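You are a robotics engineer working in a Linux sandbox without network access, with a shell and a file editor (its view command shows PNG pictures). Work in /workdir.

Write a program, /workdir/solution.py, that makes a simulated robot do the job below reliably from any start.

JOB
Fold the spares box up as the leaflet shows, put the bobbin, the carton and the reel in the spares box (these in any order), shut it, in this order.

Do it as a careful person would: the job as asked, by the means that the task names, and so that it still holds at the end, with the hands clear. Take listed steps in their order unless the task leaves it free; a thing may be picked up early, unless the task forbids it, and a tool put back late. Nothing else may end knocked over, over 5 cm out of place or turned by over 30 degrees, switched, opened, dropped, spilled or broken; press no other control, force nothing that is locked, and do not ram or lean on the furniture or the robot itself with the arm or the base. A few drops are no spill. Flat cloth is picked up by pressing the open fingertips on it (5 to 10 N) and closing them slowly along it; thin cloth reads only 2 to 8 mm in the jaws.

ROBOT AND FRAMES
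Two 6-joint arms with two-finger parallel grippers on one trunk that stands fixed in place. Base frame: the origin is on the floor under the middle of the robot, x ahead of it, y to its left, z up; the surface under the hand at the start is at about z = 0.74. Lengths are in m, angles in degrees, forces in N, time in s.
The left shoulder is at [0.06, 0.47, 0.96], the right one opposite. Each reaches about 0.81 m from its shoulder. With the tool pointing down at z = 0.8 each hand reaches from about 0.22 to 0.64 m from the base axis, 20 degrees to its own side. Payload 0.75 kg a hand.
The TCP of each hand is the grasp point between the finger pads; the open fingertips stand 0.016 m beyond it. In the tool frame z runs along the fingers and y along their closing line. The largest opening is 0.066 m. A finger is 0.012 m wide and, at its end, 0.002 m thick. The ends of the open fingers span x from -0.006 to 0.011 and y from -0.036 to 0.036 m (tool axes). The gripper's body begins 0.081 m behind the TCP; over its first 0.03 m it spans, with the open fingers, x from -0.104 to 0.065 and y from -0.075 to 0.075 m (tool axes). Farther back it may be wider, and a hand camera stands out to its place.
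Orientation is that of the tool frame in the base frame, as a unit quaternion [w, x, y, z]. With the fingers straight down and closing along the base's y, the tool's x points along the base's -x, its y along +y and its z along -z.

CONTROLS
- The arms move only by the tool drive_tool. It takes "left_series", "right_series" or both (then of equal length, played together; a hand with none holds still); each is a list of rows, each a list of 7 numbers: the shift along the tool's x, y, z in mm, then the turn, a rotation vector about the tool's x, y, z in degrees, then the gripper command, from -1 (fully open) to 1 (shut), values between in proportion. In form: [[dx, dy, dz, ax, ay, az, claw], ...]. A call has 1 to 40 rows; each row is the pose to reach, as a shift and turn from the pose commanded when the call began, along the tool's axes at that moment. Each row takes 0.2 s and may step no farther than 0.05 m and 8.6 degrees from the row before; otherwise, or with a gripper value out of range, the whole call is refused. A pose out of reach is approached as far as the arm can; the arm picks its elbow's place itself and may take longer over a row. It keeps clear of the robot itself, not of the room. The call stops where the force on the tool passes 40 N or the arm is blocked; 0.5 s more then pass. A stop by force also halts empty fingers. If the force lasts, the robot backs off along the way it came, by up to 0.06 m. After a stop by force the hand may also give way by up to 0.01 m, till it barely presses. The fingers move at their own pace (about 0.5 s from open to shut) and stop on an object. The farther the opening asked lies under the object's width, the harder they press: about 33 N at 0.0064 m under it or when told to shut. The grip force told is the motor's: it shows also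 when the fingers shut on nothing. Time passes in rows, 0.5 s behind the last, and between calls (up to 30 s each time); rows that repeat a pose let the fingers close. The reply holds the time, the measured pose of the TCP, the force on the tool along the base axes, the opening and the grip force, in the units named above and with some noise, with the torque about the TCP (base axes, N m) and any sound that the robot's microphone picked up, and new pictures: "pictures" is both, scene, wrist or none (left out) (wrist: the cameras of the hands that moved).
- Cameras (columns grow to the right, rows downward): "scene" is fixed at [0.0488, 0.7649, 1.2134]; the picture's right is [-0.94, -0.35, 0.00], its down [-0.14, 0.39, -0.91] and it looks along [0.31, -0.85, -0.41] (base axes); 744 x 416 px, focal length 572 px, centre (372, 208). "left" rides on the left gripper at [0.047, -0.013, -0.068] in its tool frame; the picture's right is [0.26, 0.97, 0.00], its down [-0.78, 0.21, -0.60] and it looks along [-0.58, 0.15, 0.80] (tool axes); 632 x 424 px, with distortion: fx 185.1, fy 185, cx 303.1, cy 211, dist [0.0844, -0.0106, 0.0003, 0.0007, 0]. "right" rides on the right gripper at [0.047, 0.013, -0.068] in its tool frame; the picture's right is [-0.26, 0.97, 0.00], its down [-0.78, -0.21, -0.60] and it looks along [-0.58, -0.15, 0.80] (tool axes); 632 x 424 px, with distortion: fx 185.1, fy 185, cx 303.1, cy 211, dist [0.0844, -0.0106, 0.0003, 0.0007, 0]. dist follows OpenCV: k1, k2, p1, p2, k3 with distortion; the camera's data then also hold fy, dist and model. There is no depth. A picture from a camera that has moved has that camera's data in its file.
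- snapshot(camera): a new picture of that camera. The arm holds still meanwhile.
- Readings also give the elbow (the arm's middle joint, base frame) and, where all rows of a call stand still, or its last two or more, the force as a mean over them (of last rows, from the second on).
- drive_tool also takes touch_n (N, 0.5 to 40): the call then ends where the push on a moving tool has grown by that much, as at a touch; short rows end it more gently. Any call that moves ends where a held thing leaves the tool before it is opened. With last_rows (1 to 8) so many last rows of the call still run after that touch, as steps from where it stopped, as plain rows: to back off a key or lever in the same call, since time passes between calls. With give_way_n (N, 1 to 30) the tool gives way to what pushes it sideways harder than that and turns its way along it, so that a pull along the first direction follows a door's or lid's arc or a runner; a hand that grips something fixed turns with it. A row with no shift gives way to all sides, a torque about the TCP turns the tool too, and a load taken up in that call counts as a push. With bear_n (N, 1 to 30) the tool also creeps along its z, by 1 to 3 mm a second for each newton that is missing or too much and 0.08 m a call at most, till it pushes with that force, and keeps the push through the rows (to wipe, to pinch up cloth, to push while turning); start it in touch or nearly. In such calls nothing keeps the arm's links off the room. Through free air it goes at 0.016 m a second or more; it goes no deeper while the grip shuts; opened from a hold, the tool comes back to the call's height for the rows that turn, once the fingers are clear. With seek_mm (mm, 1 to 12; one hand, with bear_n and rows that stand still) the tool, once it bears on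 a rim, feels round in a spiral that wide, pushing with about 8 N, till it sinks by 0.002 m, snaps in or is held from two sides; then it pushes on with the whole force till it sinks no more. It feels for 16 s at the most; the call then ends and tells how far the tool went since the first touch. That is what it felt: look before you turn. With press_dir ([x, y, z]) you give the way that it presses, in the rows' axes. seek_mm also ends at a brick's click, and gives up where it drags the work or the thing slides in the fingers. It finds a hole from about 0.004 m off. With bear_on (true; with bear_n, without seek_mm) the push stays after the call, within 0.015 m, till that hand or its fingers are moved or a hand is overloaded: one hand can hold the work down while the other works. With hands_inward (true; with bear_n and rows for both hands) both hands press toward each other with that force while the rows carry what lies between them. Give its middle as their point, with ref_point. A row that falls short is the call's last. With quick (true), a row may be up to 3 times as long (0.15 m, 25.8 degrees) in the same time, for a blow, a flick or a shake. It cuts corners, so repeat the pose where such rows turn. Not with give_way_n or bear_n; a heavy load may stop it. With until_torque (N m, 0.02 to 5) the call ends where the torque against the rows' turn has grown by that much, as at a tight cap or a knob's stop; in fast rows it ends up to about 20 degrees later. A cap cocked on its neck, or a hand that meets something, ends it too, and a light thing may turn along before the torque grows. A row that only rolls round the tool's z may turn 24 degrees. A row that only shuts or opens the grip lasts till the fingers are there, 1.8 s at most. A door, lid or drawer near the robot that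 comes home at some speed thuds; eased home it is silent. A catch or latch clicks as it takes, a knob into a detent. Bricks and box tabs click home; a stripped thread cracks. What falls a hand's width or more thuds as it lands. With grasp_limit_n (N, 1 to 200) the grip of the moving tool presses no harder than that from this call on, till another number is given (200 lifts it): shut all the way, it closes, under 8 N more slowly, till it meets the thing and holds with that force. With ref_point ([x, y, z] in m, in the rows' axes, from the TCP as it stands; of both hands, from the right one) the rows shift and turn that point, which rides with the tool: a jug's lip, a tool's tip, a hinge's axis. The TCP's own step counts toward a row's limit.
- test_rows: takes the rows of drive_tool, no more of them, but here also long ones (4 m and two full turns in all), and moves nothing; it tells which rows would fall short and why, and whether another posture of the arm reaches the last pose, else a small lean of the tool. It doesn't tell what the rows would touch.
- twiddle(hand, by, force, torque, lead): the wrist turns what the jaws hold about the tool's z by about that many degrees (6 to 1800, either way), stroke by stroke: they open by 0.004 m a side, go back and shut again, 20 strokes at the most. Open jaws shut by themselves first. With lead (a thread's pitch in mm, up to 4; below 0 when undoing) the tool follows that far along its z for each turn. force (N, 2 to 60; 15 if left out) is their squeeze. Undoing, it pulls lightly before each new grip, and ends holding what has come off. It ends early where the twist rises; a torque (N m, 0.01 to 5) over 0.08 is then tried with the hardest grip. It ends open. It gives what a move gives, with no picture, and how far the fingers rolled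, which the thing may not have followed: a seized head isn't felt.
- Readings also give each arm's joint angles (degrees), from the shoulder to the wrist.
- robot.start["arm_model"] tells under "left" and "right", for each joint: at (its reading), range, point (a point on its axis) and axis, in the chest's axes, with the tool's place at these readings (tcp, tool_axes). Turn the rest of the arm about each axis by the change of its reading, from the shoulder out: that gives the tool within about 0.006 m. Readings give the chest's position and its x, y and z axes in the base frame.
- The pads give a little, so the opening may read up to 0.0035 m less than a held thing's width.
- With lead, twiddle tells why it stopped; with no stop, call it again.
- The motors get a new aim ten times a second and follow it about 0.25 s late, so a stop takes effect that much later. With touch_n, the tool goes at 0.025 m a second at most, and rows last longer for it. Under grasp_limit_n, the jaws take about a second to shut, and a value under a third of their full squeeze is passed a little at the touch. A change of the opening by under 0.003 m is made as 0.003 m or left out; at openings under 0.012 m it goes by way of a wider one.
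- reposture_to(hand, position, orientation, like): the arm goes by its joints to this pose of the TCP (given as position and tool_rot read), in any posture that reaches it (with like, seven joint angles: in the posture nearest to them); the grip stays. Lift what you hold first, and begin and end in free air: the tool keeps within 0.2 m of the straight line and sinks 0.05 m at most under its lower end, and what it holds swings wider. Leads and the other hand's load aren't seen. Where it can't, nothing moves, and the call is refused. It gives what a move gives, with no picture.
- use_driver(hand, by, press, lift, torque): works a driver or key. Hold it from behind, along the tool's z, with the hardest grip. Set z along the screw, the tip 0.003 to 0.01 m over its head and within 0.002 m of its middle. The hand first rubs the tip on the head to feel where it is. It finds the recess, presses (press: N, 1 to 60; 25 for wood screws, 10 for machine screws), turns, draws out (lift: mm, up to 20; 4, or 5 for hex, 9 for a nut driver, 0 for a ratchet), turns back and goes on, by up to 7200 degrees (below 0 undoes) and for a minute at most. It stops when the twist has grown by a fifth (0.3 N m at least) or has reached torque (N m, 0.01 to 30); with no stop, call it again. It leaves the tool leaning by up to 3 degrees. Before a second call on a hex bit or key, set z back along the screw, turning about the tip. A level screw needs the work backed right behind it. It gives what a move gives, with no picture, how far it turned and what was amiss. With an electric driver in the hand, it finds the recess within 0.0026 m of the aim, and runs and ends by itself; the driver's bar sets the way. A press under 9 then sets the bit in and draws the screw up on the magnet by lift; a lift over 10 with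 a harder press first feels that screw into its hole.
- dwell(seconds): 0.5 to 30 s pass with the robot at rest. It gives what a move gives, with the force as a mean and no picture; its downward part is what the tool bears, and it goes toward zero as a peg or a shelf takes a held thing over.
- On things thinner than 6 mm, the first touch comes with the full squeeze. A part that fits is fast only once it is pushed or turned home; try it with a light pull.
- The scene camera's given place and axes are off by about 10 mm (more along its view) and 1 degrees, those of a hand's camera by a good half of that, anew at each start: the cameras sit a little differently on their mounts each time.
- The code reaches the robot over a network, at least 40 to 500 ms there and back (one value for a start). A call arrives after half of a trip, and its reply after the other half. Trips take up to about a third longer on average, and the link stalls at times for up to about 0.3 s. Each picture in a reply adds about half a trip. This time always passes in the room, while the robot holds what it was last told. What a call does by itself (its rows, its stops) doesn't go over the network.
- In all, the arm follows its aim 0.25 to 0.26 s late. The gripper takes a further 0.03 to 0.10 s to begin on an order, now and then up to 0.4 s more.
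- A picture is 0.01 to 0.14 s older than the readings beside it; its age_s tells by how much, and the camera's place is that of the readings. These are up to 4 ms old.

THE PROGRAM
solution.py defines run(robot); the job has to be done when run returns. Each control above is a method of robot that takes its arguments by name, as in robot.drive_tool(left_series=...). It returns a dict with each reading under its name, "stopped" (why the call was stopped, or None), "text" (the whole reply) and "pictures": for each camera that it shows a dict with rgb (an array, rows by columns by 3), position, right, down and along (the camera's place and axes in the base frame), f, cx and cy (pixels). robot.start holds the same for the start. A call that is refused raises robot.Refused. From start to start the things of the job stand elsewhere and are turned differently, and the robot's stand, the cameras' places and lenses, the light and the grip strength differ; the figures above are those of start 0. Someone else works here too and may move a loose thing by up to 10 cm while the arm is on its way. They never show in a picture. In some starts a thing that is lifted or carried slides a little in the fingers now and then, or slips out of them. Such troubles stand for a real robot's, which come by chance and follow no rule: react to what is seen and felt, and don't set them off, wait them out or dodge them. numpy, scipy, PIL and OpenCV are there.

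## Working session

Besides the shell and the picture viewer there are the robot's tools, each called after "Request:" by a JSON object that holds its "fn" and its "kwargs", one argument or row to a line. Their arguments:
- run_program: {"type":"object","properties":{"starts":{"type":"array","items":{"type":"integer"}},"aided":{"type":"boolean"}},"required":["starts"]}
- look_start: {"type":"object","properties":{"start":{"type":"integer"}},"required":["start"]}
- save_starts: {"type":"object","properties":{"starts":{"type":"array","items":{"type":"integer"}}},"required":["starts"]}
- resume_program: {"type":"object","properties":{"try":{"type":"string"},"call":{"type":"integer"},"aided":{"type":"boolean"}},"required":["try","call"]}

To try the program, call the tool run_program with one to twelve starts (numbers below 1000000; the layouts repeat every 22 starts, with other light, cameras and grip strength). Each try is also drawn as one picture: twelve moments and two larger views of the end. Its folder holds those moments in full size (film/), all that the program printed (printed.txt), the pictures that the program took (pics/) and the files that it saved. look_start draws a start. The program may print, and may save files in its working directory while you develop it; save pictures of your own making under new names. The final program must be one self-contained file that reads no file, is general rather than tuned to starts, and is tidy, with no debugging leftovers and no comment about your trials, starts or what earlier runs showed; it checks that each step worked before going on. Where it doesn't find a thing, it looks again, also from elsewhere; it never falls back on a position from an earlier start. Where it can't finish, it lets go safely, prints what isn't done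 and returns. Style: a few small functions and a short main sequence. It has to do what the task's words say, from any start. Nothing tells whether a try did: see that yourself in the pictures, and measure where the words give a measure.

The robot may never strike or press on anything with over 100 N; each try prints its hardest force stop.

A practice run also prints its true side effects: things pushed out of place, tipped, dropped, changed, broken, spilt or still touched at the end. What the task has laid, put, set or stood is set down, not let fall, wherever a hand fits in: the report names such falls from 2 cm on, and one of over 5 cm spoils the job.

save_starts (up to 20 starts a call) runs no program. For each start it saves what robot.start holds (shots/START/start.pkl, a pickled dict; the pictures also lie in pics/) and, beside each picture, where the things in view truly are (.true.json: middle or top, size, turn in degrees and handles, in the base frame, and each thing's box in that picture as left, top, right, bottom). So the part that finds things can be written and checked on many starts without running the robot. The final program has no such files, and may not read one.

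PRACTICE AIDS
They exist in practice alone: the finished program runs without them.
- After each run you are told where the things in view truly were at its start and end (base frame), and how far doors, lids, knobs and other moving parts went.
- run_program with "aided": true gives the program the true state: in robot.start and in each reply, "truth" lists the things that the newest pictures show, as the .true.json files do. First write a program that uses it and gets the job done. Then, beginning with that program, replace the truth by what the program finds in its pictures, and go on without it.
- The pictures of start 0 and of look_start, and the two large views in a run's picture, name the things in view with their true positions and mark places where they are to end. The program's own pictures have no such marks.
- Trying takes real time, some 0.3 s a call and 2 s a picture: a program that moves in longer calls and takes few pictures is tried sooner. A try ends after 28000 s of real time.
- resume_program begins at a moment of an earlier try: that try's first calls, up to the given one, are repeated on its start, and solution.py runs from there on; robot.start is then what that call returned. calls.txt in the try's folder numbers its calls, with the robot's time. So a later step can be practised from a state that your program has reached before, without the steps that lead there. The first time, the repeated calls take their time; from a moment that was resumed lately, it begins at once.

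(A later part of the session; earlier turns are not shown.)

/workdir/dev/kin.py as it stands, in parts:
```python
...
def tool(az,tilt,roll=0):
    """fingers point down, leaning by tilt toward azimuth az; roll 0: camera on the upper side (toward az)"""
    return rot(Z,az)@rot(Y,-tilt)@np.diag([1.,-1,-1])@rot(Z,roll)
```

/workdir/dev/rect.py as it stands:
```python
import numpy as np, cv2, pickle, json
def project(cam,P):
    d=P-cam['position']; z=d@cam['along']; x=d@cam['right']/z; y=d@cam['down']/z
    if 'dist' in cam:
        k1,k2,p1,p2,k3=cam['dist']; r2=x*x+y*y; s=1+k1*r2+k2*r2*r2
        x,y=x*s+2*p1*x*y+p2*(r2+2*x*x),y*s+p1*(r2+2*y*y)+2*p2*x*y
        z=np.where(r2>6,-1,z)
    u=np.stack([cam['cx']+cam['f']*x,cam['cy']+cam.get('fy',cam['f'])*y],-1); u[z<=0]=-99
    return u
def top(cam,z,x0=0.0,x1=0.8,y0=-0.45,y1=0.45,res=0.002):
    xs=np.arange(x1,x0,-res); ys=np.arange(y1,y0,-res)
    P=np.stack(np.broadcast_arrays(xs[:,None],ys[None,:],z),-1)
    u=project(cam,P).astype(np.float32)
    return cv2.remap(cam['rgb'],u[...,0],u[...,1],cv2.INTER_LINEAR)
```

View /workdir/v/s.png

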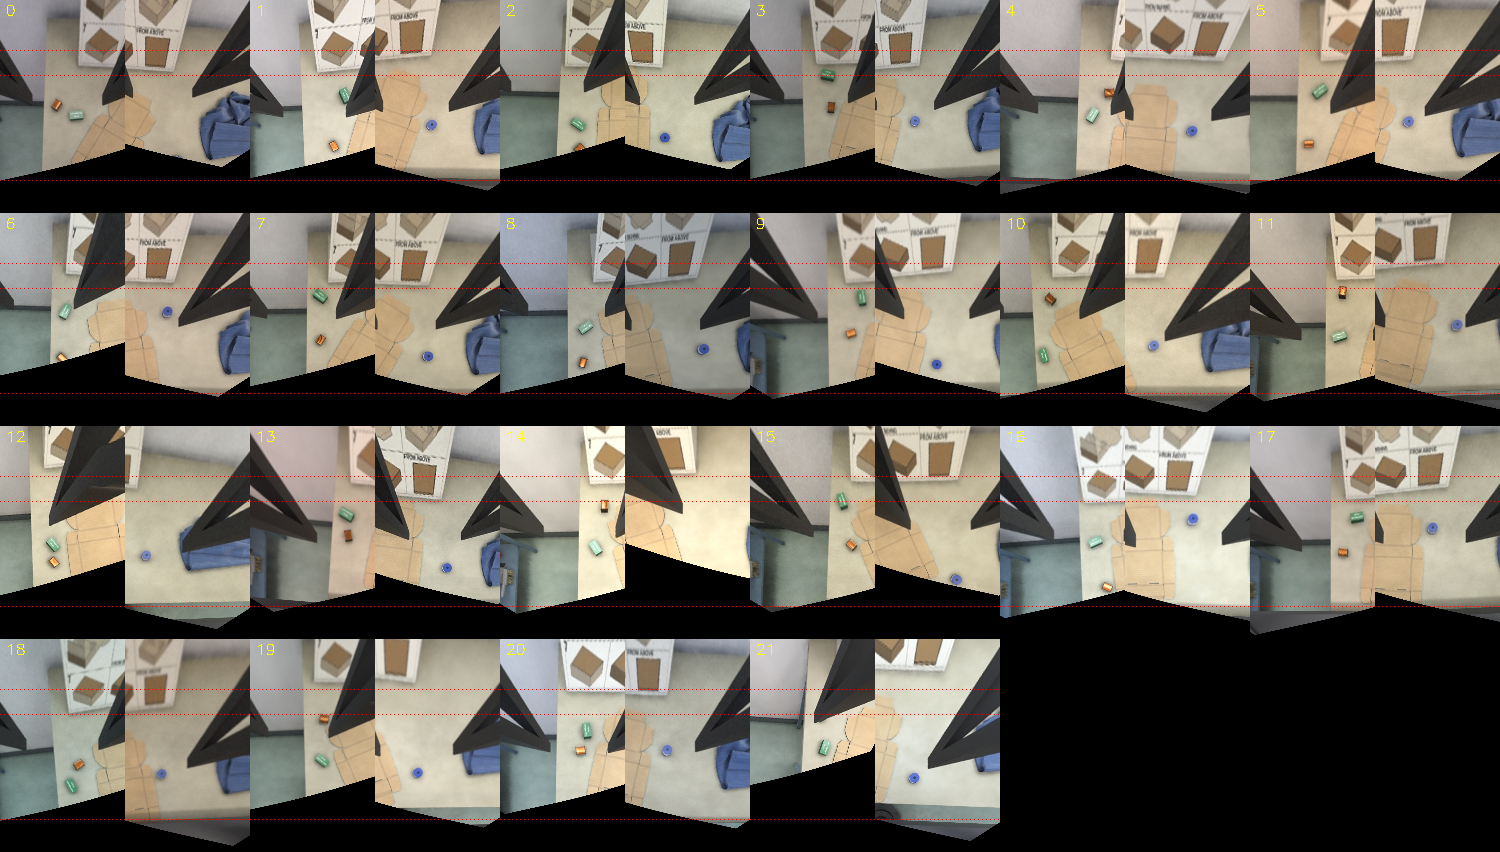

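```bash
cd /workdir; mkdir -p src; cat > src/a_head.py <<'EOF'
import cv2
import numpy as np
from scipy.spatial.transform import Rotation

X, Y, Z = np.eye(3)
LEFT, RIGHT = 1, -1
NAME = {LEFT: "left", RIGHT: "right"}
BENCH = 740.0
WIDE = 66.0


class Trouble(Exception):
    """A step did not work and cannot be put right."""


def turn(vector):
    return Rotation.from_rotvec(vector, degrees=True).as_matrix()


def turn_of(matrix):
    return Rotation.from_matrix(matrix).as_rotvec(degrees=True)


def unit(vector):
    return np.asarray(vector, float) / np.linalg.norm(vector)


def cos(degrees):
    return np.cos(np.radians(degrees))


def sin(degrees):
    return np.sin(np.radians(degrees))


EOF
cat > src/b_arm.py <<'EOF'
class Arm:
    """One arm: its kinematics, and rows that allow for its soft joints. Lengths in mm."""

    JOINTS = [0, 1, 3, 4, 5, 6]
    LAG = np.array([0.2, 1.0, 0.55, 0.35, 0.25, 0.35])
    SAG = np.array([0, 0.35, 0, 0, 0.2, 0])
    STIFFNESS = np.array([170, 250, 390, 70, 170, 15.0]) * 1000

    def __init__(self, side, start):
        self.name = NAME[side]
        model, chest = start["arm_model"][self.name], np.array(start["chest position"])
        self.zero = np.array(model["at"])[self.JOINTS]
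        self.range = np.array(model["range"])[self.JOINTS]
        self.points = (np.array(model["point"])[self.JOINTS] + chest) * 1000
        self.axes = np.array([unit(a) for a in np.array(model["axis"])[self.JOINTS]])
        self.tcp = (np.array(model["tcp"]) + chest) * 1000
        self.frame = turn(turn_of(np.array(model["tool_axes"]).T))
        self.offsets = np.zeros(6)
        self.heading = np.zeros(6)
        self.gap = WIDE
        self.read(start)
        self.resync()

    def forward(self, joints):
        """Place, axes and Jacobian of the tool."""
        R, t, points, axes = np.eye(3), np.zeros(3), [], []
        for point, axis, step in zip(self.points, self.axes, turn(self.axes * (joints - self.zero)[:, None])):
            points.append(R @ point + t)
            axes.append(R @ axis)
            R, t = R @ step, R @ (point - step @ point) + t
        p = R @ self.tcp + t
        return p, R @ self.frame, np.vstack([np.cross(axes, p - points).T, np.transpose(axes)])

    def inverse(self, p, R, joints):
        """Joint angles near the given ones for this pose, and whether they reach it."""
        joints, weight = np.array(joints, float), np.repeat([1, 200], 3)
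        for _ in range(40):
            here, axes, J = self.forward(joints)
            miss = np.r_[p - here, np.radians(turn_of(R @ axes.T))] * weight
            if np.abs(miss).max() < 0.02:
                break
            J = J * weight[:, None]
            step = np.degrees(np.linalg.solve(J.T @ J + np.eye(6), J.T @ miss))
            joints += step * min(1, 15 / np.abs(step).max())
        free = np.all(joints > self.range[:, 0] + 3) and np.all(joints < self.range[:, 1] - 3)
        return joints, np.abs(miss).max() < 0.3 and free and joints[2] > 25

    def read(self, reply):
        w, x, y, z = reply[self.name + "_tool_rot"]
        self.told = np.array(reply[self.name + "_position"]) * 1000, Rotation.from_quat([x, y, z, w]).as_matrix()
        self.joints = self.inverse(*self.told, np.array(reply[self.name + "_joint angles"])[self.JOINTS])[0]
        self.width = reply[self.name + "_gripper_width"] * 1000
        self.felt = np.array(reply[self.name + "_force"])

    def resync(self):
        """Takes the measured pose as the commanded one, as the robot does after a stop."""
        self.command, self.aim, self.force = self.told, self.joints + self.offsets, np.zeros(3)

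    def pose(self):
        return self.forward(self.joints + self.offsets)[:2]

    def rows(self, path, pace):
        """Rows through waypoints (place, axes, gap, force) of the true tool."""
        rows, (p0, R0) = [], self.command
        for p, R, gap, force in path:
            here, axes, _ = self.forward(self.aim)
            swing = turn_of(axes.T @ R)
            count = max(np.linalg.norm(p - here) / pace, np.linalg.norm(swing) / 6,
                        np.linalg.norm(force - self.force) / 6, abs(gap - self.gap) / 20, 1)
            for share in np.linspace(0, 1, int(np.ceil(count - 1e-3)) + 1)[1:]:
                joints, ok = self.inverse(here + (p - here) * share, axes @ turn(swing * share), self.aim)
                if not ok:
                    print('IK!', self.name, joints.round())
                self.heading = np.clip(self.heading + (joints - self.aim) / 0.3, -1, 1)
                self.aim = joints
                torque = self.forward(joints)[2][:3].T @ (self.force + (force - self.force) * share)
                lead = self.LAG * self.heading - self.SAG + np.degrees(torque / self.STIFFNESS)
                self.command = self.forward(joints - self.offsets + lead)[:2]
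                claw = 1 - 2 * (self.gap + (gap - self.gap) * share) / WIDE
                rows.append([*R0.T @ (self.command[0] - p0), *turn_of(R0.T @ self.command[1]), claw])
            self.gap, self.force = gap, force
        return [[float(value) for value in row] for row in rows]


EOF
cat > dev/h.py <<'EOF'
import pickle, os, time
np.set_printoptions(precision=1, suppress=True, linewidth=170)
def truth(r): return {t['name'].replace('spares box ',''):t for t in r.get('truth',[])}
def angles(r): return {k:t['now'] for k,t in truth(r).items() if 'now' in t}
def short(k): return ''.join(w[0] for w in k.split()).upper() if k not in('lid',) else k
def true_frame(r):
    T=truth(r); a=[];b=[]
    for k,p in (('left side',(0,76.3)),('right side',(0,-76.3)),('front wall',(-66.4,0)),('back wall',(66.6,0))):
        if k in T: a.append(p); b.append(T[k]['pivot'][:2])
    a=np.array(a); b=np.array(b)*1000; A=a-a.mean(0); Bb=b-b.mean(0)
    yaw=np.degrees(np.arctan2((A[:,0]*Bb[:,1]-A[:,1]*Bb[:,0]).sum(),(A*Bb).sum())); B=turn(Z*yaw)
    return np.r_[b.mean(0)-B[:2,:2]@a.mean(0),BENCH],B
class Rig:
    def __init__(s,robot):
        s.robot=robot; s.r=robot.start; s.arms={h:Arm(h,s.r) for h in NAME}; s.log=[]; s.n=0
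        for h in NAME: s.arms[h].offsets=DQ[h]; s.arms[h].resync()
        if s.r['time_s']>0:
            for n,t,arms in pickle.load(open('/workdir/runs/%s/log.pkl'%RESUME,'rb')):
                s.log.append((n,t,arms))
                if abs(t-s.r['time_s'])<.06: s.arms={h:Arm.__new__(Arm) for h in NAME}; [s.arms[h].__dict__.update(arms[h]) for h in NAME]; s.n=n; break
            else: raise Exception('no state')
        s.locate()
    def locate(s): s.o,s.B=true_frame(s.r)
    def at(s,tip,R,gap,finger=0,force=(0,0,0)):
        R=s.B@R
        return s.o+s.B@np.array(tip,float)-R@[0,finger*gap/2,16],R,gap,s.B@np.array(force,float)
    def note(s,r,tag,hands):
        s.r=r; s.n+=1
        for a in s.arms.values():
            a.read(r)
        if r['stopped']:
            for a in s.arms.values(): a.resync()
        s.log.append((s.n,r['time_s'],{h:dict(a.__dict__) for h,a in s.arms.items()}))
        pickle.dump(s.log,open('log.pkl','wb'))
        msg=f"{s.n} {tag}"
        for h in hands:
            a=s.arms[h]; p,R=a.pose(); pa,Ra,_=a.forward(a.aim)
            msg+=f" {a.name[0]} e={(s.B.T@(p-pa)).round().astype(int)} F={(s.B.T@a.felt).round().astype(int)} w={a.width:.0f}"
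        b=truth(r).get('spares box')
        if b:
            o,B=true_frame(r); d=s.B.T@(o-s.o); dy=turn_of(s.B.T@B)[2]
            if np.abs(d).max()>1.4 or abs(dy)>.9 or b['tilt']: msg+=f" box {d[:2].round().astype(int)} {dy:.0f} tilt{b['tilt']}"
        an={short(k):round(v) for k,v in angles(r).items()}; old=getattr(s,'an',{}); ch={k:v for k,v in an.items() if abs(v-old.get(k,0))>1}
        s.an={**old,**ch}
        print(msg,' '.join(f'{k}={v}' for k,v in ch.items()),r['stopped'] or '')
        for l in r['text'].split('\n'):
            if any(k in l for k in ('sound','reach','short','click')): print('   ',l[:250])
    def move(s,paths,pace=25,hold=0,tag='',**kw):
        series={s.arms[h].name+'_series':s.arms[h].rows(p,pace) for h,p in paths.items()}
        n=max(map(len,series.values()))+hold
        series={k:v+[v[-1]]*(n-len(v)) for k,v in series.items()}
        s.note(s.robot.drive_tool(**series,**kw),tag,paths)
    def wait(s,t): s.note(s.robot.dwell(seconds=t),'dwell',NAME)
    def snap(s,c): s.note(s.robot.snapshot(camera=c),'snap',())
DQ={RIGHT:np.array([1.06,.29,.19,-2.72,-1.47,0]),LEFT:np.array([-.27,-.18,.41,.55,-.1,0])}
def lean(side,inward,ahead=0,camera=-X):
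    z=turn(Y*-ahead)@np.array([0,-side*sin(inward),-cos(inward)])
    x=unit(camera-z*(camera@z))
    return np.column_stack([x,np.cross(z,x),z])
EOF
cat > dev/e6.py <<'EOF'
RESUME=''
def hold(g,s,u=0,v=40,press=18):
    R=lean(s,35)
    g.move({s:[g.at((u,s*v,70),R,0),g.at((u,s*v,10),R,0),g.at((u,s*v,3),R,0),g.at((u,s*v,3),R,0,force=(0,0,-press))]},hold=1,tag='hold')
def up(g,s,z=70):
    a=g.arms[s]; p,R,_=a.forward(a.aim); tip=p+16*R[:,2]
    g.move({s:[(p+Z*max(0,BENCH+z-tip[2]),R,a.gap,np.zeros(3))]},tag='up')
def side(g,s):
    for tilt,f,press in ((40,12,6),(45,16,6),(30,16,6)):
        R=lean(s,tilt); W=lambda v,z,F=(0,0,0):g.at((0,s*v,z),R,WIDE,s,F)
        g.move({s:[W(129,50),W(129,8),W(129,1),W(129,1,(0,0,-press))]},tag='down')
        g.move({s:[W(121.5,1,(0,-s*4,-press)),W(121.5,1,(0,-s*f,-press/2))]},tag='in')
        g.move({s:[W(76.3+45*cos(a),1+45*sin(a),(0,-s*f*k,2)) for a,k in ((15,1),(30,.8),(45,.4))]},tag='flick')
        g.move({s:[W(132,45)]},tag='back')
        if angles(g.r)[NAME[s]+' side']>5: break
    R=lean(s,42)
    arc=lambda a,F=2:W(76.3+33*cos(a)+1.5*sin(a),1.5+33*sin(a)-1.5*cos(a),(0,-s*F*sin(a),F*cos(a)))
    g.move({s:[W(129,10),W(129,1,(0,0,-3)),W(112,1,(0,-s*2,-2))]+[arc(a) for a in range(15,136,15)]},tag='fold',hold=2)
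    g.wait(30)
    g.move({s:[arc(a,0) for a in range(120,50,-15)]+[W(105,70)]},tag='release')
def ear(g,s,e):
    R=lean(s,8,-18 if e<0 else 0)
    def W(u,vin,vout=94,z=24): return g.at((e*u,s*vin,z),R,max(0,vout-vin),-s)
    g.move({s:[W(97,98,z=70),W(97,98)]},tag='ear0')
    g.move({s:[W(97,80),W(90,60),W(78,47),W(63,42),W(50,46)]},pace=12,tag='ear1')
    g.move({s:[W(42,60,88),W(40,72,82),W(40,77,77)]},pace=12,hold=2,tag='pinch')
    g.move({s:[W(40,60,90),W(40,60,90,70)]},tag='ear off')
def run(robot):
    g=Rig(robot)
    s=RIGHT; R=lean(s,0)
    g.move({s:[g.at((20,0,60),R,WIDE),g.at((20,0,8),R,WIDE),g.at((20,0,3),R,WIDE,force=(0,0,-14))],LEFT:[g.at((0,170,150),lean(LEFT,20),0)]},tag='press')
    g.o=np.array([330,20,BENCH]); g.B=np.eye(3)
    g.move({s:[g.at((20,0,3),R,WIDE,force=(0,0,-14))]},pace=8,hold=1,tag='slide')
    up(g,s); g.locate(); print(g.o,turn_of(g.B))
    g.move({s:[g.at((0,-130,70),lean(s,35),WIDE)]})
    for s in (RIGHT,LEFT):
        hold(g,-s,v=45 if s==RIGHT else 30); g.locate()
        side(g,s)
        for e in (-1,1): ear(g,s,e)
        up(g,-s)
        g.move({-s:[g.at((0,-s*100,75),lean(-s,35),0)]},tag='away')
    g.snap('left'); g.snap('right'); g.snap('scene')
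EOF
./mk src/a_head.py src/b_arm.py dev/h.py dev/e6.py
```

```text
(no output)
```

Request:
{"fn": "run_program", "kwargs": {
  "starts": [20],
  "aided": true
}}

```text
start 20: the program crashed; ended at 150 s after 49 calls; force stops 1, the hardest at 40 N; side effects: none; picture: runs/015_start20/film.png
truly, at the start (base frame, m): spares box middle [0.359, 0.026, 0.741], turned -101.0 degrees; bobbin middle [0.453, 0.191, 0.749], turned -82.0 degrees; spares box inside top [0.361, 0.025, 0.743], turned -101.0 degrees; carton middle [0.53, 0.168, 0.748], turned 8.0 degrees; reel middle [0.463, -0.172, 0.749], turned -161.0 degrees; spares box left side middle [0.378, 0.123, 0.741], turned to -0.0 degrees (shut 90.0, open 0.0); spares box left front ear middle [0.288, 0.14, 0.741], turned to -0.0 degrees (shut 90.0, open 0.0); spares box left back ear middle [0.465, 0.106, 0.741], turned to 0.0 degrees (shut 90.0, open 0.0); spares box right side middle [0.341, -0.072, 0.741], turned to -0.0 degrees (shut 90.0, open 0.0); spares box front wall middle [0.272, 0.042, 0.741], turned to -0.0 degrees (shut 90.0, open 0.0); spares box right back ear middle [0.428, -0.088, 0.741], turned to 0.0 degrees (shut 90.0, open 0.0); spares box back wall middle [0.447, 0.009, 0.741], turned to -0.0 degrees (shut 90.0, open 0.0); spares box right front ear middle [0.251, -0.055, 0.741], turned to -0.0 degrees (shut 90.0, open 0.0); spares box wall top middle [0.246, 0.047, 0.741], turned to -0.0 degrees (shut 90.0, open 0.0); spares box left lid wing middle [0.549, 0.08, 0.741], turned to 0.0 degrees (shut 90.0, open 0.0); spares box inner wall middle [0.221, 0.052, 0.741], turned to 0.0 degrees (shut 90.0, open 0.0)
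truly, at the end (base frame, m): spares box middle [0.339, 0.013, 0.742], turned -99.0 degrees; bobbin middle [0.453, 0.191, 0.749], turned -82.0 degrees; spares box inside top [0.34, 0.013, 0.743], turned -99.0 degrees; carton middle [0.53, 0.168, 0.748], turned 8.0 degrees; reel middle [0.463, -0.172, 0.749], turned -161.0 degrees; spares box right side middle [0.325, -0.071, 0.762], turned to 65.8 degrees (shut 90.0, open 0.0); spares box left side middle [0.354, 0.111, 0.742], turned to 0.0 degrees (shut 90.0, open 0.0); spares box left back ear middle [0.442, 0.097, 0.742], turned to 1.0 degrees (shut 90.0, open 0.0); spares box right front ear middle [0.235, -0.058, 0.762], turned to -1.1 degrees (shut 90.0, open 0.0); spares box right back ear middle [0.413, -0.086, 0.762], turned to -1.1 degrees (shut 90.0, open 0.0); spares box back wall middle [0.427, -0.001, 0.742], turned to -0.0 degrees (shut 90.0, open 0.0); spares box left front ear middle [0.264, 0.125, 0.742], turned to 0.8 degrees (shut 90.0, open 0.0); spares box front wall middle [0.251, 0.027, 0.742], turned to 0.1 degrees (shut 90.0, open 0.0); spares box left lid wing middle [0.526, 0.073, 0.742], turned to 0.2 degrees (shut 90.0, open 0.0); spares box wall top middle [0.225, 0.031, 0.742], turned to -0.4 degrees (shut 90.0, open 0.0); spares box lid middle [0.51, -0.014, 0.741], turned to 0.0 degrees (shut 90.0, open 0.0)
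truly, parts that move: spares box left side turns from 90 (shut) to 0 (open) degrees: -0 at the start, -0 to 0.3 on the way, 0 at the end; spares box left front ear turns from 90 (shut) to 0 (open) degrees: -0 at the start, -0 to 0.9 on the way, 0.8 at the end; spares box left back ear turns from 90 (shut) to 0 (open) degrees: 0 at the start, 0 to 2.2 on the way, 1 at the end; spares box right side turns from 90 (shut) to 0 (open) degrees: -0 at the start, -0 to 137.4 on the way, 65.8 at the end; spares box front wall turns from 90 (shut) to 0 (open) degrees: -0 at the start, -8.3 to 0.7 on the way, 0.1 at the end; spares box right back ear turns from 90 (shut) to 0 (open) degrees: 0 at the start, -6 to 0.2 on the way, -1.1 at the end; spares box back wall turns from 90 (shut) to 0 (open) degrees: -0 at the start, -0 to 2.4 on the way, -0 at the end; spares box right front ear turns from 90 (shut) to 0 (open) degrees: -0 at the start, -6 to 12.1 on the way, -1.1 at the end
 F=[-3 -6 20] w=0 box [6 7] -2 tilt0 RS=64 
24 down l e=[0 0 0] F=[-8  5 14] w=65  
25 in l e=[0 0 0] F=[ 0 -1  0] w=66  stopped in row 3 (left hand): the force on the tool passed its limit at 40 N (the readings are from after the stop); the commanded pose is now the measured one
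26 flick l e=[-1 -3  3] F=[-2  1 -4] w=66  
27 back l e=[ 0  2 -1] F=[ 5 -3 -3] w=66  
28 down l e=[3 1 0] F=[-7  6 12] w=65  
29 in l e=[-4 -9  0] F=[-3  5  2] w=66 box [ 1 -9] -0 tilt0 RS=66 
30 flick l e=[-2 -5  4] F=[-1  1 -4] w=66 box [  1 -11] 0 tilt0  
31 back l e=[-1  0 -2] F=[ 4 -3 -4] w=66 box [  1 -11] 0 tilt0  
32 down l e=[-1  1  0] F=[-5  5 11] w=66 box [  1 -11] 0 tilt0  
33 in l e=[ -7 -12   1] F=[-4  4  2] w=66 box [  1 -11] 0 tilt0  
34 flick l e=[-2 -6  3] F=[-1  0 -4] w=66 box [  1 -12] 0 tilt0  
35 back l e=[-1  2 -1] F=[ 5 -2 -4] w=66 box [  1 -12] 0 tilt0  
36 fold l e=[ 0  0 -3] F=[-4  2  3] w=66 box [  1 -12] 0 tilt0  
37 dwell l e=[ 1 -1 -4] F=[-1  1  1] w=66 r e=[ 0 -1  0] F=[0 1 1] w=0 box [  1 -12] 0 tilt0  
38 release l e=[ 1  2 -2] F=[ 5 -4 -3] w=66 box [  1 -12] 0 tilt0  
39 ear0 l e=[1 1 4] F=[2 0 2] w=0 box [  1 -12] 0 tilt0  
40 ear1 l e=[ 2  4 -2] F=[-6  4  1] w=48 box [  1 -12] 0 tilt0  
41 pinch l e=[ 1  3 -3] F=[ 3 -2 -1] w=0 box [  1 -12] 0 tilt0  
42 ear off l e=[ 2  2 -3] F=[ 0  1 -4] w=30 box [  1 -12] 0 tilt0  
43 ear0 l e=[ 0  2 -3] F=[ 3 -1  2] w=0 box [  1 -12] 0 tilt0  
44 ear1 l e=[-3  1 -4] F=[ 7 -6 -3] w=47 box [  1 -12] 0 tilt0  
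45 pinch l e=[-3  1 -4] F=[ 7 -6 -3] w=0 box [  1 -12] 0 tilt0  
46 ear off l e=[ 0  1 -5] F=[ 0  1 -4] w=30 box [  1 -12] 0 tilt0  
47 up r e=[-1 -2 -4] F=[ 1  2 -4] w=0 box [  1 -12] 0 tilt0  
48 away r e=[-2 -2 -2] F=[ 3  6 -3] w=0 box [  1 -12] 0 tilt0  
Traceback (most recent call last):
  File "solution.py", line 220, in run
    g.snap('left'); g.snap('right'); g.snap('scene')
    ~~~~~~^^^^^^^^
  File "solution.py", line 173, in snap
    def snap(s,c): s.note(s.robot.snapshot(camera=c),'snap',())
                   ~~~~~~^^^^^^^^^^^^^^^^^^^^^^^^^^^^^^^^^^^^^^
  File "solution.py", line 149, in note
    a.read(r)
    ~~~~~~^^^
  File "solution.py", line 84, in read
    w, x, y, z = reply[self.name + "_tool_rot"]
                 ~~~~~^^^^^^^^^^^^^^^^^^^^^^^^^
KeyError: 'left_tool_rot'
```

```bash
cd /workdir; head -24 runs/015_start20/printed.txt | cut -c1-200
```

```text
1 press r e=[-3 -1 -1] F=[-3 -7 19] w=65 l e=[1 0 0] F=[ 1 -1  3] w=0  
2 slide r e=[ 9 -4  0] F=[10  8  8] w=66 box [9 1] -8 tilt0  
3 up r e=[-2  1 -4] F=[-1 -2 -4] w=66 box [ 3 -1] -7 tilt0  
[333.   19.3 740. ] [ 0.   0.  -7.4]
4  r e=[0 0 1] F=[ 3  4 -4] w=66  
5 hold l e=[-1 -2  0] F=[-6  5 21] w=0  
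6 down r e=[ 0  1 -1] F=[-2 -4  6] w=66  
7 in r e=[ 0  0 -1] F=[ -3 -18   8] w=66  
8 flick r e=[1 2 1] F=[-2 -7 -2] w=66 RS=49 
9 back r e=[ 0 -1  0] F=[ 2  4 -4] w=66 RS=19 
10 fold r e=[ 0 -1 -1] F=[-3 -9  4] w=66 RS=134 
11 dwell l e=[ 0 -2  0] F=[-4  5 22] w=0 r e=[ 0  1 -2] F=[-1 -6  4] w=66 RS=137 RBE=-6 RFE=-6 
12 release r e=[ 1 -2 -1] F=[ 3  5 -4] w=66 RS=82 RBE=-1 RFE=-1 
13 ear0 r e=[1 1 0] F=[1 2 2] w=0  
14 ear1 r e=[-24  -3   2] F=[-23 -28  16] w=49 box [10  7] -2 tilt2 RFE=12 RS=129 FW=-8 WT=2 LBE=2 BW=2 IW=4 RBE=-3 
15 pinch r e=[ 0 -2 -3] F=[ 3  5 -3] w=0 box [11  7] -2 tilt0 RS=90 RFE=1 FW=0 BW=0 WT=0 RBE=-1 IW=0 
16 ear off r e=[ 3  1 -3] F=[ 0  0 -3] w=30 box [10  7] -2 tilt0 RS=83 
17 ear0 r e=[ 1 -1 -2] F=[0 1 2] w=0 box [10  7] -2 tilt0  
18 ear1 r e=[ 5 -3  2] F=[6 4 0] w=48 box [10  7] -2 tilt0 RS=135 RFE=-2 
19 pinch r e=[-1 -1 -2] F=[ 4  6 -3] w=0 box [10  7] -2 tilt0 RS=90 
20 ear off r e=[0 0 1] F=[ 1 -1 -4] w=30 box [10  7] -2 tilt0 RS=83 
21 up l e=[-2  0 -3] F=[-1  1 -3] w=0 box [6 7] -2 tilt0  
22 away l e=[ 2 -2  1] F=[ 5 -4 -4] w=0 box [6 7] -2 tilt0  
23 hold r e=[-2  1  0] F=[-3 -6 20] w=0 box [6 7] -2 tilt0 RS=64 
```

View /workdir/runs/015_start20/film.png

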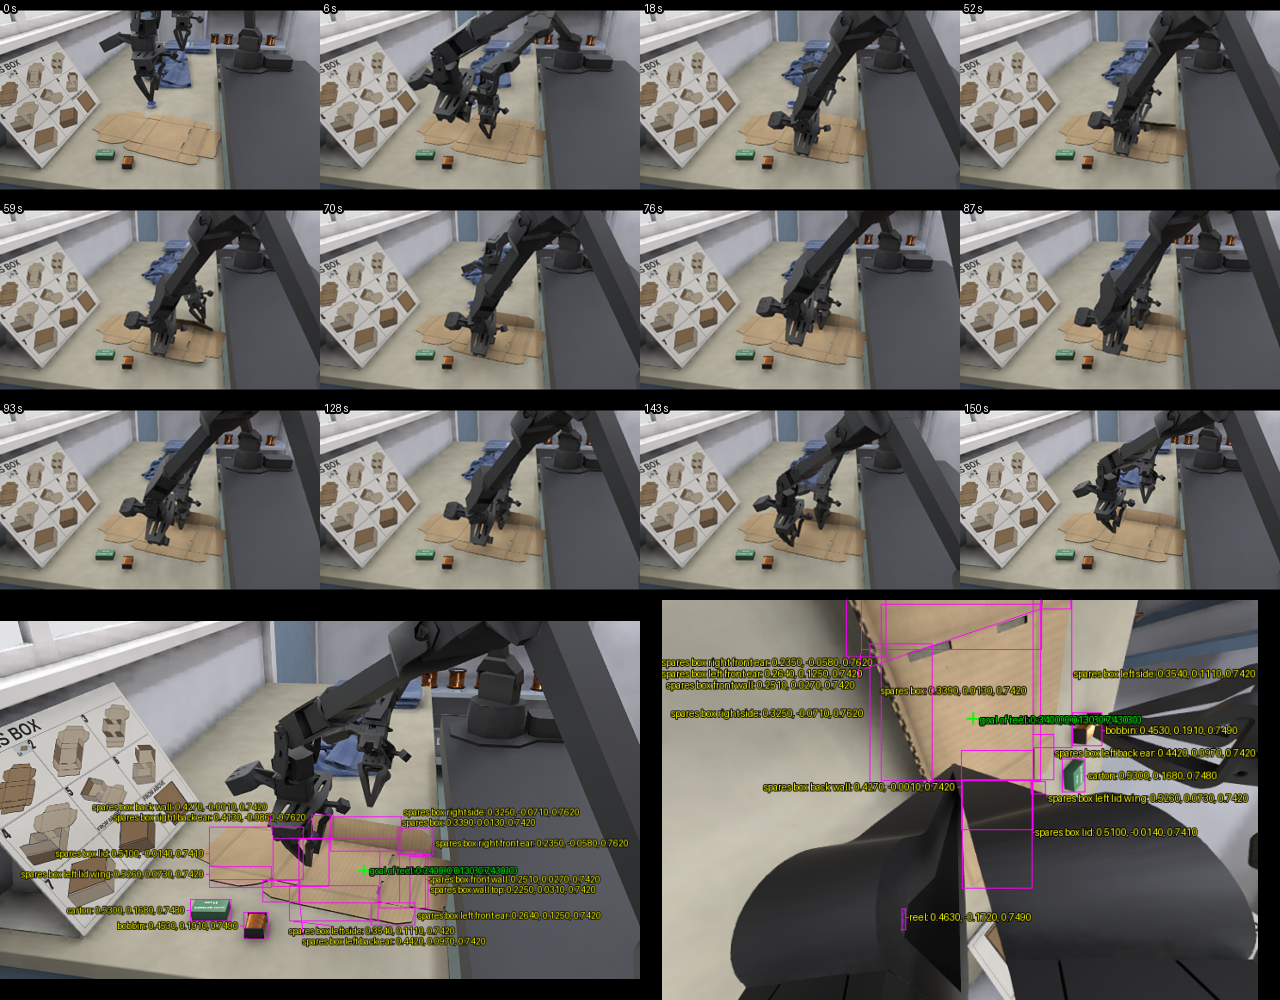

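```bash
cd /workdir; cat > dev/fing.py <<'EOF'
import sys; sys.path.insert(0,'dev')
from rect import *
from scipy.spatial.transform import Rotation as Rot
def view(s,h,plane,val,cam='scene'):
    r=pickle.load(open(f'shots/{s}/start.pkl','rb')); c=r['pictures'][cam]
    q=r[h+'_tool_rot']; R=Rot.from_quat([*q[1:],q[0]]).as_matrix(); p=np.array(r[h+'_position'])
    a=np.arange(-130,100,.5); z=np.arange(-200,50,.5); A,Zz=np.meshgrid(a,z)
    P=np.stack([A,A*0+val,Zz] if plane=='y' else [A*0+val,A,Zz],-1)/1000
    u=project(c,P@R.T+p).astype(np.float32); im=cv2.remap(c['rgb'],u[...,0],u[...,1],cv2.INTER_CUBIC)
    im=(255*(im/255)**.6).astype(np.uint8)
    for k in range(-120,100,20): im[::4,(k+130)*2]=(255,0,0) if k else (255,255,0)
    for k in range(-200,50,20): im[(k+200)*2,::4]=(255,0,0) if k else (255,255,0)
    return im
for s in range(40):
    r=pickle.load(open(f'shots/{s}/start.pkl','rb')); c=r['pictures']['scene']; print(s,np.round(c['position'],2),end='; ')
cv2.imwrite('v/s.png',np.hstack([view(20,'left','y',36),view(0,'left','y',36),view(20,'right','y',36)])[...,::-1])
EOF
python3 dev/fing.py
```

```text
0 [0.05 0.76 1.21]; 1 [ 0.17 -0.74  1.12]; 2 [ 0.09 -0.65  1.19]; 3 [ 0.1  -0.68  1.12]; 4 [-0.01 -0.    2.04]; 5 [0.2  0.14 1.7 ]; 6 [ 0.22 -0.73  1.07]; 7 [0.07 0.73 1.13]; 8 [ 0.19 -0.12  1.71]; 9 [ 0.19 -1.14  1.34]; 10 [0.19 0.85 1.21]; 11 [ 0.01 -1.12  1.19]; 12 [ 0.21 -0.63  1.1 ]; 13 [ 0.21 -0.83  1.17]; 14 [ 0.2  -0.89  1.09]; 15 [ 0.25 -0.86  1.2 ]; 16 [ 0.06 -0.74  1.24]; 17 [ 0.08 -0.75  1.17]; 18 [0.08 0.14 1.69]; 19 [0.28 0.82 1.08]; 20 [0.26 0.73 1.22]; 21 [ 0.09 -0.71  1.05]; 22 [ 0.21 -0.75  1.18]; 23 [ 0.1  -0.74  1.08]; 24 [ 0.11 -0.69  1.11]; 25 [ 0.13 -0.66  1.19]; 26 [ 0.18 -0.81  1.25]; 27 [0.16 0.82 1.21]; 28 [0.25 0.22 1.69]; 29 [ 0.06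 -1.02  1.31]; 30 [0.18 0.69 1.17]; 31 [ 0.26 -0.84  1.21]; 32 [ 0.13 -0.66  1.19]; 33 [ 0.08 -1.08  1.36]; 34 [0.34 0.91 1.11]; 35 [ 0.08 -0.8   1.13]; 36 [0.26 0.67 1.24]; 37 [ 0.23 -0.88  1.14]; 38 [ 0.19 -0.83  1.07]; 39 [ 0.31 -0.83  1.03]; 
```

View /workdir/v/s.png

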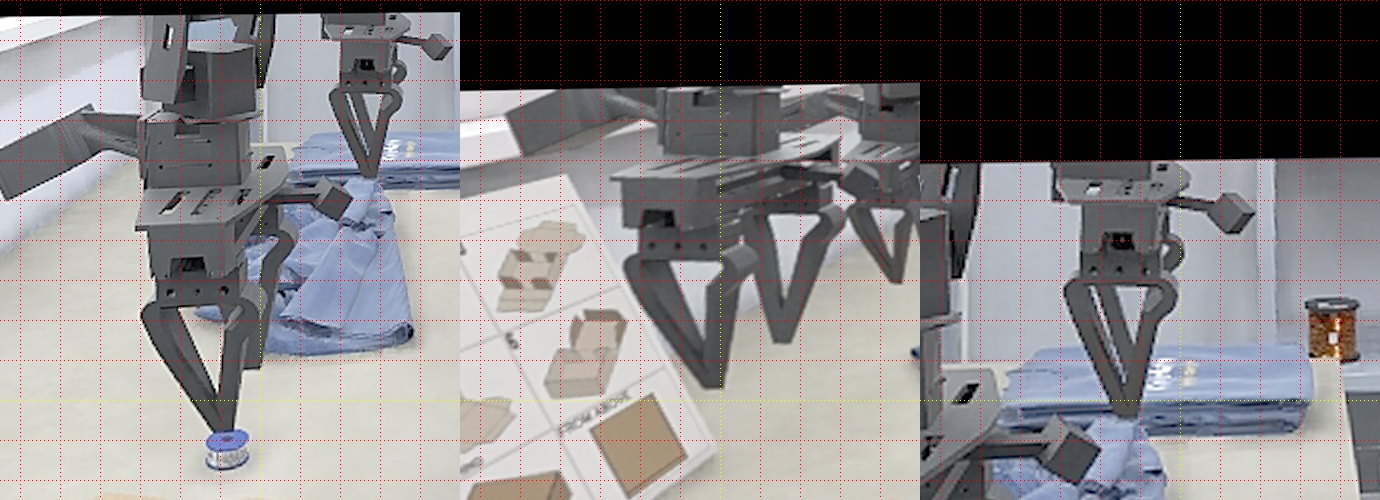

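```bash
cd /workdir; python3 - <<'EOF'
s=open('dev/h.py').read()
s=s.replace("    def snap(s,c): s.note(s.robot.snapshot(camera=c),'snap',())","""    def snap(s,c):
        r=s.robot.snapshot(camera=c); s.n+=1; return r""")
open('dev/h.py','w').write(s)
EOF
cat > dev/ops.py <<'EOF'
def hold(g,s,u=0,v=25,press=18,L=28):
    R=lean(s,L)
    g.move({s:[g.at((u,s*v,70),R,0),g.at((u,s*v,10),R,0),g.at((u,s*v,3),R,0),g.at((u,s*v,3),R,0,force=(0,0,-press))]},hold=1,tag='hold')
def up(g,s,z=70):
    a=g.arms[s]; p,R,_=a.forward(a.aim); tip=p+16*R[:,2]
    g.move({s:[(p+Z*max(0,BENCH+z-tip[2]),R,a.gap,np.zeros(3))]},tag='up')
def side(g,s,wait=30):
    for tilt,f,press in ((40,12,6),(45,16,6),(30,16,6)):
        R=lean(s,tilt); W=lambda v,z,F=(0,0,0):g.at((0,s*v,z),R,WIDE,s,F)
        g.move({s:[W(129,50),W(129,8),W(129,1),W(129,1,(0,0,-press))]},tag='down')
        g.move({s:[W(121.5,1,(0,-s*4,-press)),W(121.5,1,(0,-s*f,-press/2))]},tag='in')
        g.move({s:[W(76.3+45*cos(a),1+45*sin(a),(0,-s*f*k,2)) for a,k in ((15,1),(30,.8),(45,.4))]},tag='flick')
        g.move({s:[W(132,45)]},tag='back')
        if angles(g.r)[NAME[s]+' side']>5: break
    R=lean(s,42)
    arc=lambda a,F=2:W(76.3+33*cos(a)+1.5*sin(a),1.5+33*sin(a)-1.5*cos(a),(0,-s*F*sin(a),F*cos(a)))
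    g.move({s:[W(129,10),W(129,1,(0,0,-3)),W(112,1,(0,-s*2,-2))]+[arc(a) for a in range(15,136,15)]},tag='fold',hold=2)
    g.wait(wait)
    g.move({s:[arc(a,0) for a in range(120,50,-15)]+[W(105,70)]},tag='release')
def ear(g,s,e):
    def W(r,a,z,L,gap=0,A=0): return g.at((e*(63.2+r*cos(a)),s*(76.3-r*sin(a)),z),lean(s,L,A*(e<0)),gap,-s)
    g.move({s:[W(50,-25,60,45),W(50,-25,9,45)]},tag='ear0')
    g.move({s:[W(47,a,9,45) for a in (-5,10,25)]},pace=12,tag='ear1')
    g.move({s:[W(47,a,9,45) for a in (40,50)]},pace=12,tag='ear2')
    g.move({s:[W(46,62,31,15,50,-8)]},pace=12,tag='ear3')
    g.move({s:[W(40,80,32,8,60,-8),W(36,100,31,8,58)]},pace=12,tag='ear4')
    g.move({s:[W(33,125,30,8,45)]},pace=12,tag='ear5')
    g.move({s:[W(28,150,28,8,26),W(26,185,28,8,0)]},pace=12,hold=2,tag='pinch')
    g.move({s:[W(30,135,28,8,40),W(30,135,65,8,40)]},tag='ear off')
EOF
cat > dev/e7.py <<'EOF'
RESUME='015_start20'
def run(robot):
    g=Rig(robot)
    for e in (-1,1): ear(g,RIGHT,e)
EOF
./mk src/a_head.py src/b_arm.py dev/h.py dev/ops.py dev/e7.py
```

```text
(no output)
```

Request:
{"fn": "resume_program", "kwargs": {
  "try": "runs/015_start20",
  "call": 12,
  "aided": true
}}

```text
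start 20: the program ran to its end; ended at 79 s after 16 calls; force stops 0; side effects: spares is still touched; picture: runs/016_start20/film.png
truly, at the start (base frame, m): spares box middle [0.359, 0.026, 0.741], turned -101.0 degrees; bobbin middle [0.453, 0.191, 0.749], turned -82.0 degrees; spares box inside top [0.361, 0.025, 0.743], turned -101.0 degrees; carton middle [0.53, 0.168, 0.748], turned 8.0 degrees; reel middle [0.463, -0.172, 0.749], turned -161.0 degrees; spares box left side middle [0.378, 0.123, 0.741], turned to -0.0 degrees (shut 90.0, open 0.0); spares box left front ear middle [0.288, 0.14, 0.741], turned to -0.0 degrees (shut 90.0, open 0.0); spares box left back ear middle [0.465, 0.106, 0.741], turned to 0.0 degrees (shut 90.0, open 0.0); spares box right side middle [0.341, -0.072, 0.741], turned to -0.0 degrees (shut 90.0, open 0.0); spares box front wall middle [0.272, 0.042, 0.741], turned to -0.0 degrees (shut 90.0, open 0.0); spares box right back ear middle [0.428, -0.088, 0.741], turned to 0.0 degrees (shut 90.0, open 0.0); spares box back wall middle [0.447, 0.009, 0.741], turned to -0.0 degrees (shut 90.0, open 0.0); spares box right front ear middle [0.251, -0.055, 0.741], turned to -0.0 degrees (shut 90.0, open 0.0); spares box wall top middle [0.246, 0.047, 0.741], turned to -0.0 degrees (shut 90.0, open 0.0); spares box left lid wing middle [0.549, 0.08, 0.741], turned to 0.0 degrees (shut 90.0, open 0.0); spares box inner wall middle [0.221, 0.052, 0.741], turned to 0.0 degrees (shut 90.0, open 0.0)
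truly, at the end (base frame, m): spares box middle [0.335, 0.019, 0.741], turned -97.0 degrees; bobbin middle [0.453, 0.191, 0.749], turned -82.0 degrees; spares box inside top [0.336, 0.018, 0.743], turned -97.0 degrees; carton middle [0.53, 0.168, 0.748], turned 8.0 degrees; reel middle [0.463, -0.172, 0.749], turned -161.0 degrees; spares box left side middle [0.347, 0.117, 0.742], turned to 0.2 degrees (shut 90.0, open 0.0); spares box right side middle [0.324, -0.067, 0.762], turned to 65.7 degrees (shut 90.0, open 0.0); spares box right back ear middle [0.412, -0.076, 0.762], turned to 2.6 degrees (shut 90.0, open 0.0); spares box left back ear middle [0.435, 0.106, 0.742], turned to 0.2 degrees (shut 90.0, open 0.0); spares box back wall middle [0.423, 0.008, 0.741], turned to 0.1 degrees (shut 90.0, open 0.0); spares box left front ear middle [0.256, 0.128, 0.742], turned to 0.1 degrees (shut 90.0, open 0.0); spares box front wall middle [0.246, 0.029, 0.742], turned to 0.1 degrees (shut 90.0, open 0.0); spares box wall top middle [0.22, 0.033, 0.742], turned to 0.1 degrees (shut 90.0, open 0.0); spares box inner wall middle [0.195, 0.036, 0.742], turned to 0.4 degrees (shut 90.0, open 0.0); spares box right front ear middle [0.234, -0.052, 0.763], turned to 6.8 degrees (shut 90.0, open 0.0); spares box right lid wing middle [0.499, -0.091, 0.742], turned to 0.1 degrees (shut 90.0, open 0.0)
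truly, parts that move: spares box left side turns from 90 (shut) to 0 (open) degrees: -0 at the start, -0 to 0.2 on the way, 0.2 at the end; spares box left front ear turns from 90 (shut) to 0 (open) degrees: -0 at the start, -0 to 0.1 on the way, 0.1 at the end; spares box left back ear turns from 90 (shut) to 0 (open) degrees: 0 at the start, 0 to 0.2 on the way, 0.2 at the end; spares box right side turns from 90 (shut) to 0 (open) degrees: -0 at the start, -0 to 137.4 on the way, 65.7 at the end; spares box front wall turns from 90 (shut) to 0 (open) degrees: -0 at the start, -0 to 0.1 on the way, 0.1 at the end; spares box right back ear turns from 90 (shut) to 0 (open) degrees: 0 at the start, -6 to 10.4 on the way, 2.6 at the end; spares box back wall turns from 90 (shut) to 0 (open) degrees: -0 at the start, -0 to 0.1 on the way, 0.1 at the end; spares box right front ear turns from 90 (shut) to 0 (open) degrees: -0 at the start, -6 to 15.5 on the way, 6.8 at the end
13 ear0 r e=[ 3  4 15] F=[-2 -9 12] w=0 RS=82 
    right hand out of reach, approached as far as the arm can: row 8 (row 8: the arm would meet the robot's body; short by 0.01 m and 0.0 degrees)
14 ear1 r e=[  1 -34  15] F=[-1 -9 10] w=0  
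    right hand out of reach, approached as far as the arm can: row 1 (row 1: the arm would meet the robot's body; short by 0.004 m and 1.0 degrees)
15 ear2 r e=[ -3 -33  16] F=[-7 -9  8] w=0 RFE=16 RS=89 
16 ear3 r e=[  1 -34  13] F=[-4 -6  3] w=50 RFE=12 RS=93 
17 ear4 r e=[ -2 -37  12] F=[ 3  7 -2] w=59 RFE=8 RS=82 
18 ear5 r e=[  0 -33  17] F=[-3 -6  1] w=45 RS=75 
19 pinch r e=[ -1 -35  12] F=[ 1  6 -3] w=0  
20 ear off r e=[  0 -34  13] F=[ 0 -1 -4] w=40  
21 ear0 r e=[ -2 -37  14] F=[-3 -2  3] w=0  
22 ear1 r e=[ -2 -37  13] F=[-4 -4  2] w=0  
23 ear2 r e=[  0 -37  13] F=[-3 -3  2] w=0 RBE=10 RS=87 
24 ear3 r e=[ -3 -36  13] F=[-5 -5  2] w=50 RBE=3 RS=83 
25 ear4 r e=[  0 -38  11] F=[ 4  6 -2] w=60  
26 ear5 r e=[  0 -38  12] F=[ 5  7 -2] w=45 RS=73 
27 pinch r e=[ -1 -37  12] F=[ 4  6 -3] w=0 RS=66 
28 ear off r e=[  0 -37  13] F=[-1 -1 -3] w=40
```

```bash
cd /workdir; cat > dev/e8.py <<'EOF'
RESUME=''
import re
def run(robot):
    g=Rig(robot); a=g.arms[RIGHT]; p0,R0=a.told
    def row(p,R): return [float(x) for x in (*R0.T@(p-p0),*turn_of(R0.T@R),1 if gap==0 else -1)]
    first=True
    for name,R in (('vert cam',lean(-1,0)),('vert d405',lean(-1,0,0,X)),('vert rail',lean(-1,0,0,Y)),('45 cam',lean(-1,45)),('35 rail',lean(-1,35,0,Y))):
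        for gap in (0,66):
            out=[]
            for z in (-20,10,30,50,80,110,140,170):
                if gap and z not in(10,30): continue
                rows=[row(np.array([400,-90,BENCH+200])-16*R[:,2],R)]+[row(np.array([x,-90,BENCH+z])-16*R[:,2],R) for x in range(330,139,-5)]
                try: t=robot.test_rows(right_series=rows)['text']
                except Exception as e: t=str(e)
                if first: print(t[:900]); first=False
                m=re.search(r'rows? (\d+)',t)
                out.append((z,330-5*(int(m.group(1))-2) if m else None))
            print(name,gap,out)
EOF
./mk src/a_head.py src/b_arm.py dev/h.py dev/e8.py
```

```text
(no output)
```

Request:
{"fn": "run_program", "kwargs": {
  "starts": [20],
  "aided": true
}}

```text
start 20: the program ran to its end; ended at 7 s after 50 calls; force stops 0; side effects: none; picture: runs/017_start20/film.png
truly, at the start (base frame, m): spares box middle [0.359, 0.026, 0.741], turned -101.0 degrees; bobbin middle [0.453, 0.191, 0.749], turned -82.0 degrees; spares box inside top [0.361, 0.025, 0.743], turned -101.0 degrees; carton middle [0.53, 0.168, 0.748], turned 8.0 degrees; reel middle [0.463, -0.172, 0.749], turned -161.0 degrees; spares box left side middle [0.378, 0.123, 0.741], turned to -0.0 degrees (shut 90.0, open 0.0); spares box left front ear middle [0.288, 0.14, 0.741], turned to -0.0 degrees (shut 90.0, open 0.0); spares box left back ear middle [0.465, 0.106, 0.741], turned to 0.0 degrees (shut 90.0, open 0.0); spares box right side middle [0.341, -0.072, 0.741], turned to -0.0 degrees (shut 90.0, open 0.0); spares box front wall middle [0.272, 0.042, 0.741], turned to -0.0 degrees (shut 90.0, open 0.0); spares box right back ear middle [0.428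, -0.088, 0.741], turned to 0.0 degrees (shut 90.0, open 0.0); spares box back wall middle [0.447, 0.009, 0.741], turned to -0.0 degrees (shut 90.0, open 0.0); spares box right front ear middle [0.251, -0.055, 0.741], turned to -0.0 degrees (shut 90.0, open 0.0); spares box wall top middle [0.246, 0.047, 0.741], turned to -0.0 degrees (shut 90.0, open 0.0); spares box left lid wing middle [0.549, 0.08, 0.741], turned to 0.0 degrees (shut 90.0, open 0.0); spares box inner wall middle [0.221, 0.052, 0.741], turned to 0.0 degrees (shut 90.0, open 0.0)
truly, at the end (base frame, m): spares box middle [0.359, 0.026, 0.741], turned -101.0 degrees; bobbin middle [0.453, 0.191, 0.749], turned -82.0 degrees; spares box inside top [0.361, 0.025, 0.743], turned -101.0 degrees; carton middle [0.53, 0.168, 0.748], turned 8.0 degrees; reel middle [0.463, -0.172, 0.749], turned -161.0 degrees; spares box left side middle [0.378, 0.123, 0.741], turned to -0.0 degrees (shut 90.0, open 0.0); spares box left front ear middle [0.288, 0.14, 0.741], turned to -0.0 degrees (shut 90.0, open 0.0); spares box left back ear middle [0.465, 0.106, 0.741], turned to 0.0 degrees (shut 90.0, open 0.0); spares box right side middle [0.341, -0.072, 0.741], turned to -0.0 degrees (shut 90.0, open 0.0); spares box front wall middle [0.272, 0.042, 0.741], turned to -0.0 degrees (shut 90.0, open 0.0); spares box right back ear middle [0.428, -0.088, 0.741], turned to 0.0 degrees (shut 90.0, open 0.0); spares box back wall middle [0.447, 0.009, 0.741], turned to -0.0 degrees (shut 90.0, open 0.0); spares box right front ear middle [0.251, -0.055, 0.741], turned to -0.0 degrees (shut 90.0, open 0.0); spares box wall top middle [0.246, 0.047, 0.741], turned to -0.0 degrees (shut 90.0, open 0.0); spares box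 left lid wing middle [0.549, 0.08, 0.741], turned to 0.0 degrees (shut 90.0, open 0.0); spares box inner wall middle [0.221, 0.052, 0.741], turned to 0.0 degrees (shut 90.0, open 0.0)
truly, parts that move: spares box left side turns from 90 (shut) to 0 (open) degrees: -0 at the start, -0 to -0 on the way, -0 at the end; spares box left front ear turns from 90 (shut) to 0 (open) degrees: -0 at the start, -0 to -0 on the way, -0 at the end; spares box left back ear turns from 90 (shut) to 0 (open) degrees: 0 at the start, 0 to 0 on the way, 0 at the end; spares box right side turns from 90 (shut) to 0 (open) degrees: -0 at the start, -0 to -0 on the way, -0 at the end; spares box front wall turns from 90 (shut) to 0 (open) degrees: -0 at the start, -0 to -0 on the way, -0 at the end; spares box right back ear turns from 90 (shut) to 0 (open) degrees: 0 at the start, 0 to 0 on the way, 0 at the end; spares box back wall turns from 90 (shut) to 0 (open) degrees: -0 at the start, -0 to -0 on the way, -0 at the end; spares box right front ear turns from 90 (shut) to 0 (open) degrees: -0 at the start, -0 to -0 on the way, -0 at the end
right hand would fall short: row 21, 22, 23, 24, 25, 26, 27, 28, 29, 30, 31, 32, 33, 34, 35, 36, 37, 38, 39, 40 (row 21: the arm would meet the robot's body; short by 0.005 m and 0.0 degrees; no clear posture reaches the last pose from here)
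vert cam 0 [(-20, 235), (10, 200), (30, 195), (50, 185), (80, 180), (110, None), (140, None), (170, None)]
vert cam 66 [(10, 200), (30, 195)]
vert d405 0 [(-20, 210), (10, 195), (30, 195), (50, 185), (80, 175), (110, None), (140, None), (170, None)]
vert d405 66 [(10, 195), (30, 195)]
vert rail 0 [(-20, 245), (10, 230), (30, 230), (50, 220), (80, 205), (110, None), (140, None), (170, None)]
vert rail 66 [(10, 230), (30, 230)]
45 cam 0 [(-20, 235), (10, 235), (30, 195), (50, 195), (80, 200), (110, 180), (140, None), (170, None)]
45 cam 66 [(10, 235), (30, 195)]
35 rail 0 [(-20, 245), (10, 245), (30, 230), (50, 230), (80, 210), (110, None), (140, None), (170, None)]
35 rail 66 [(10, 245), (30, 230)]
```

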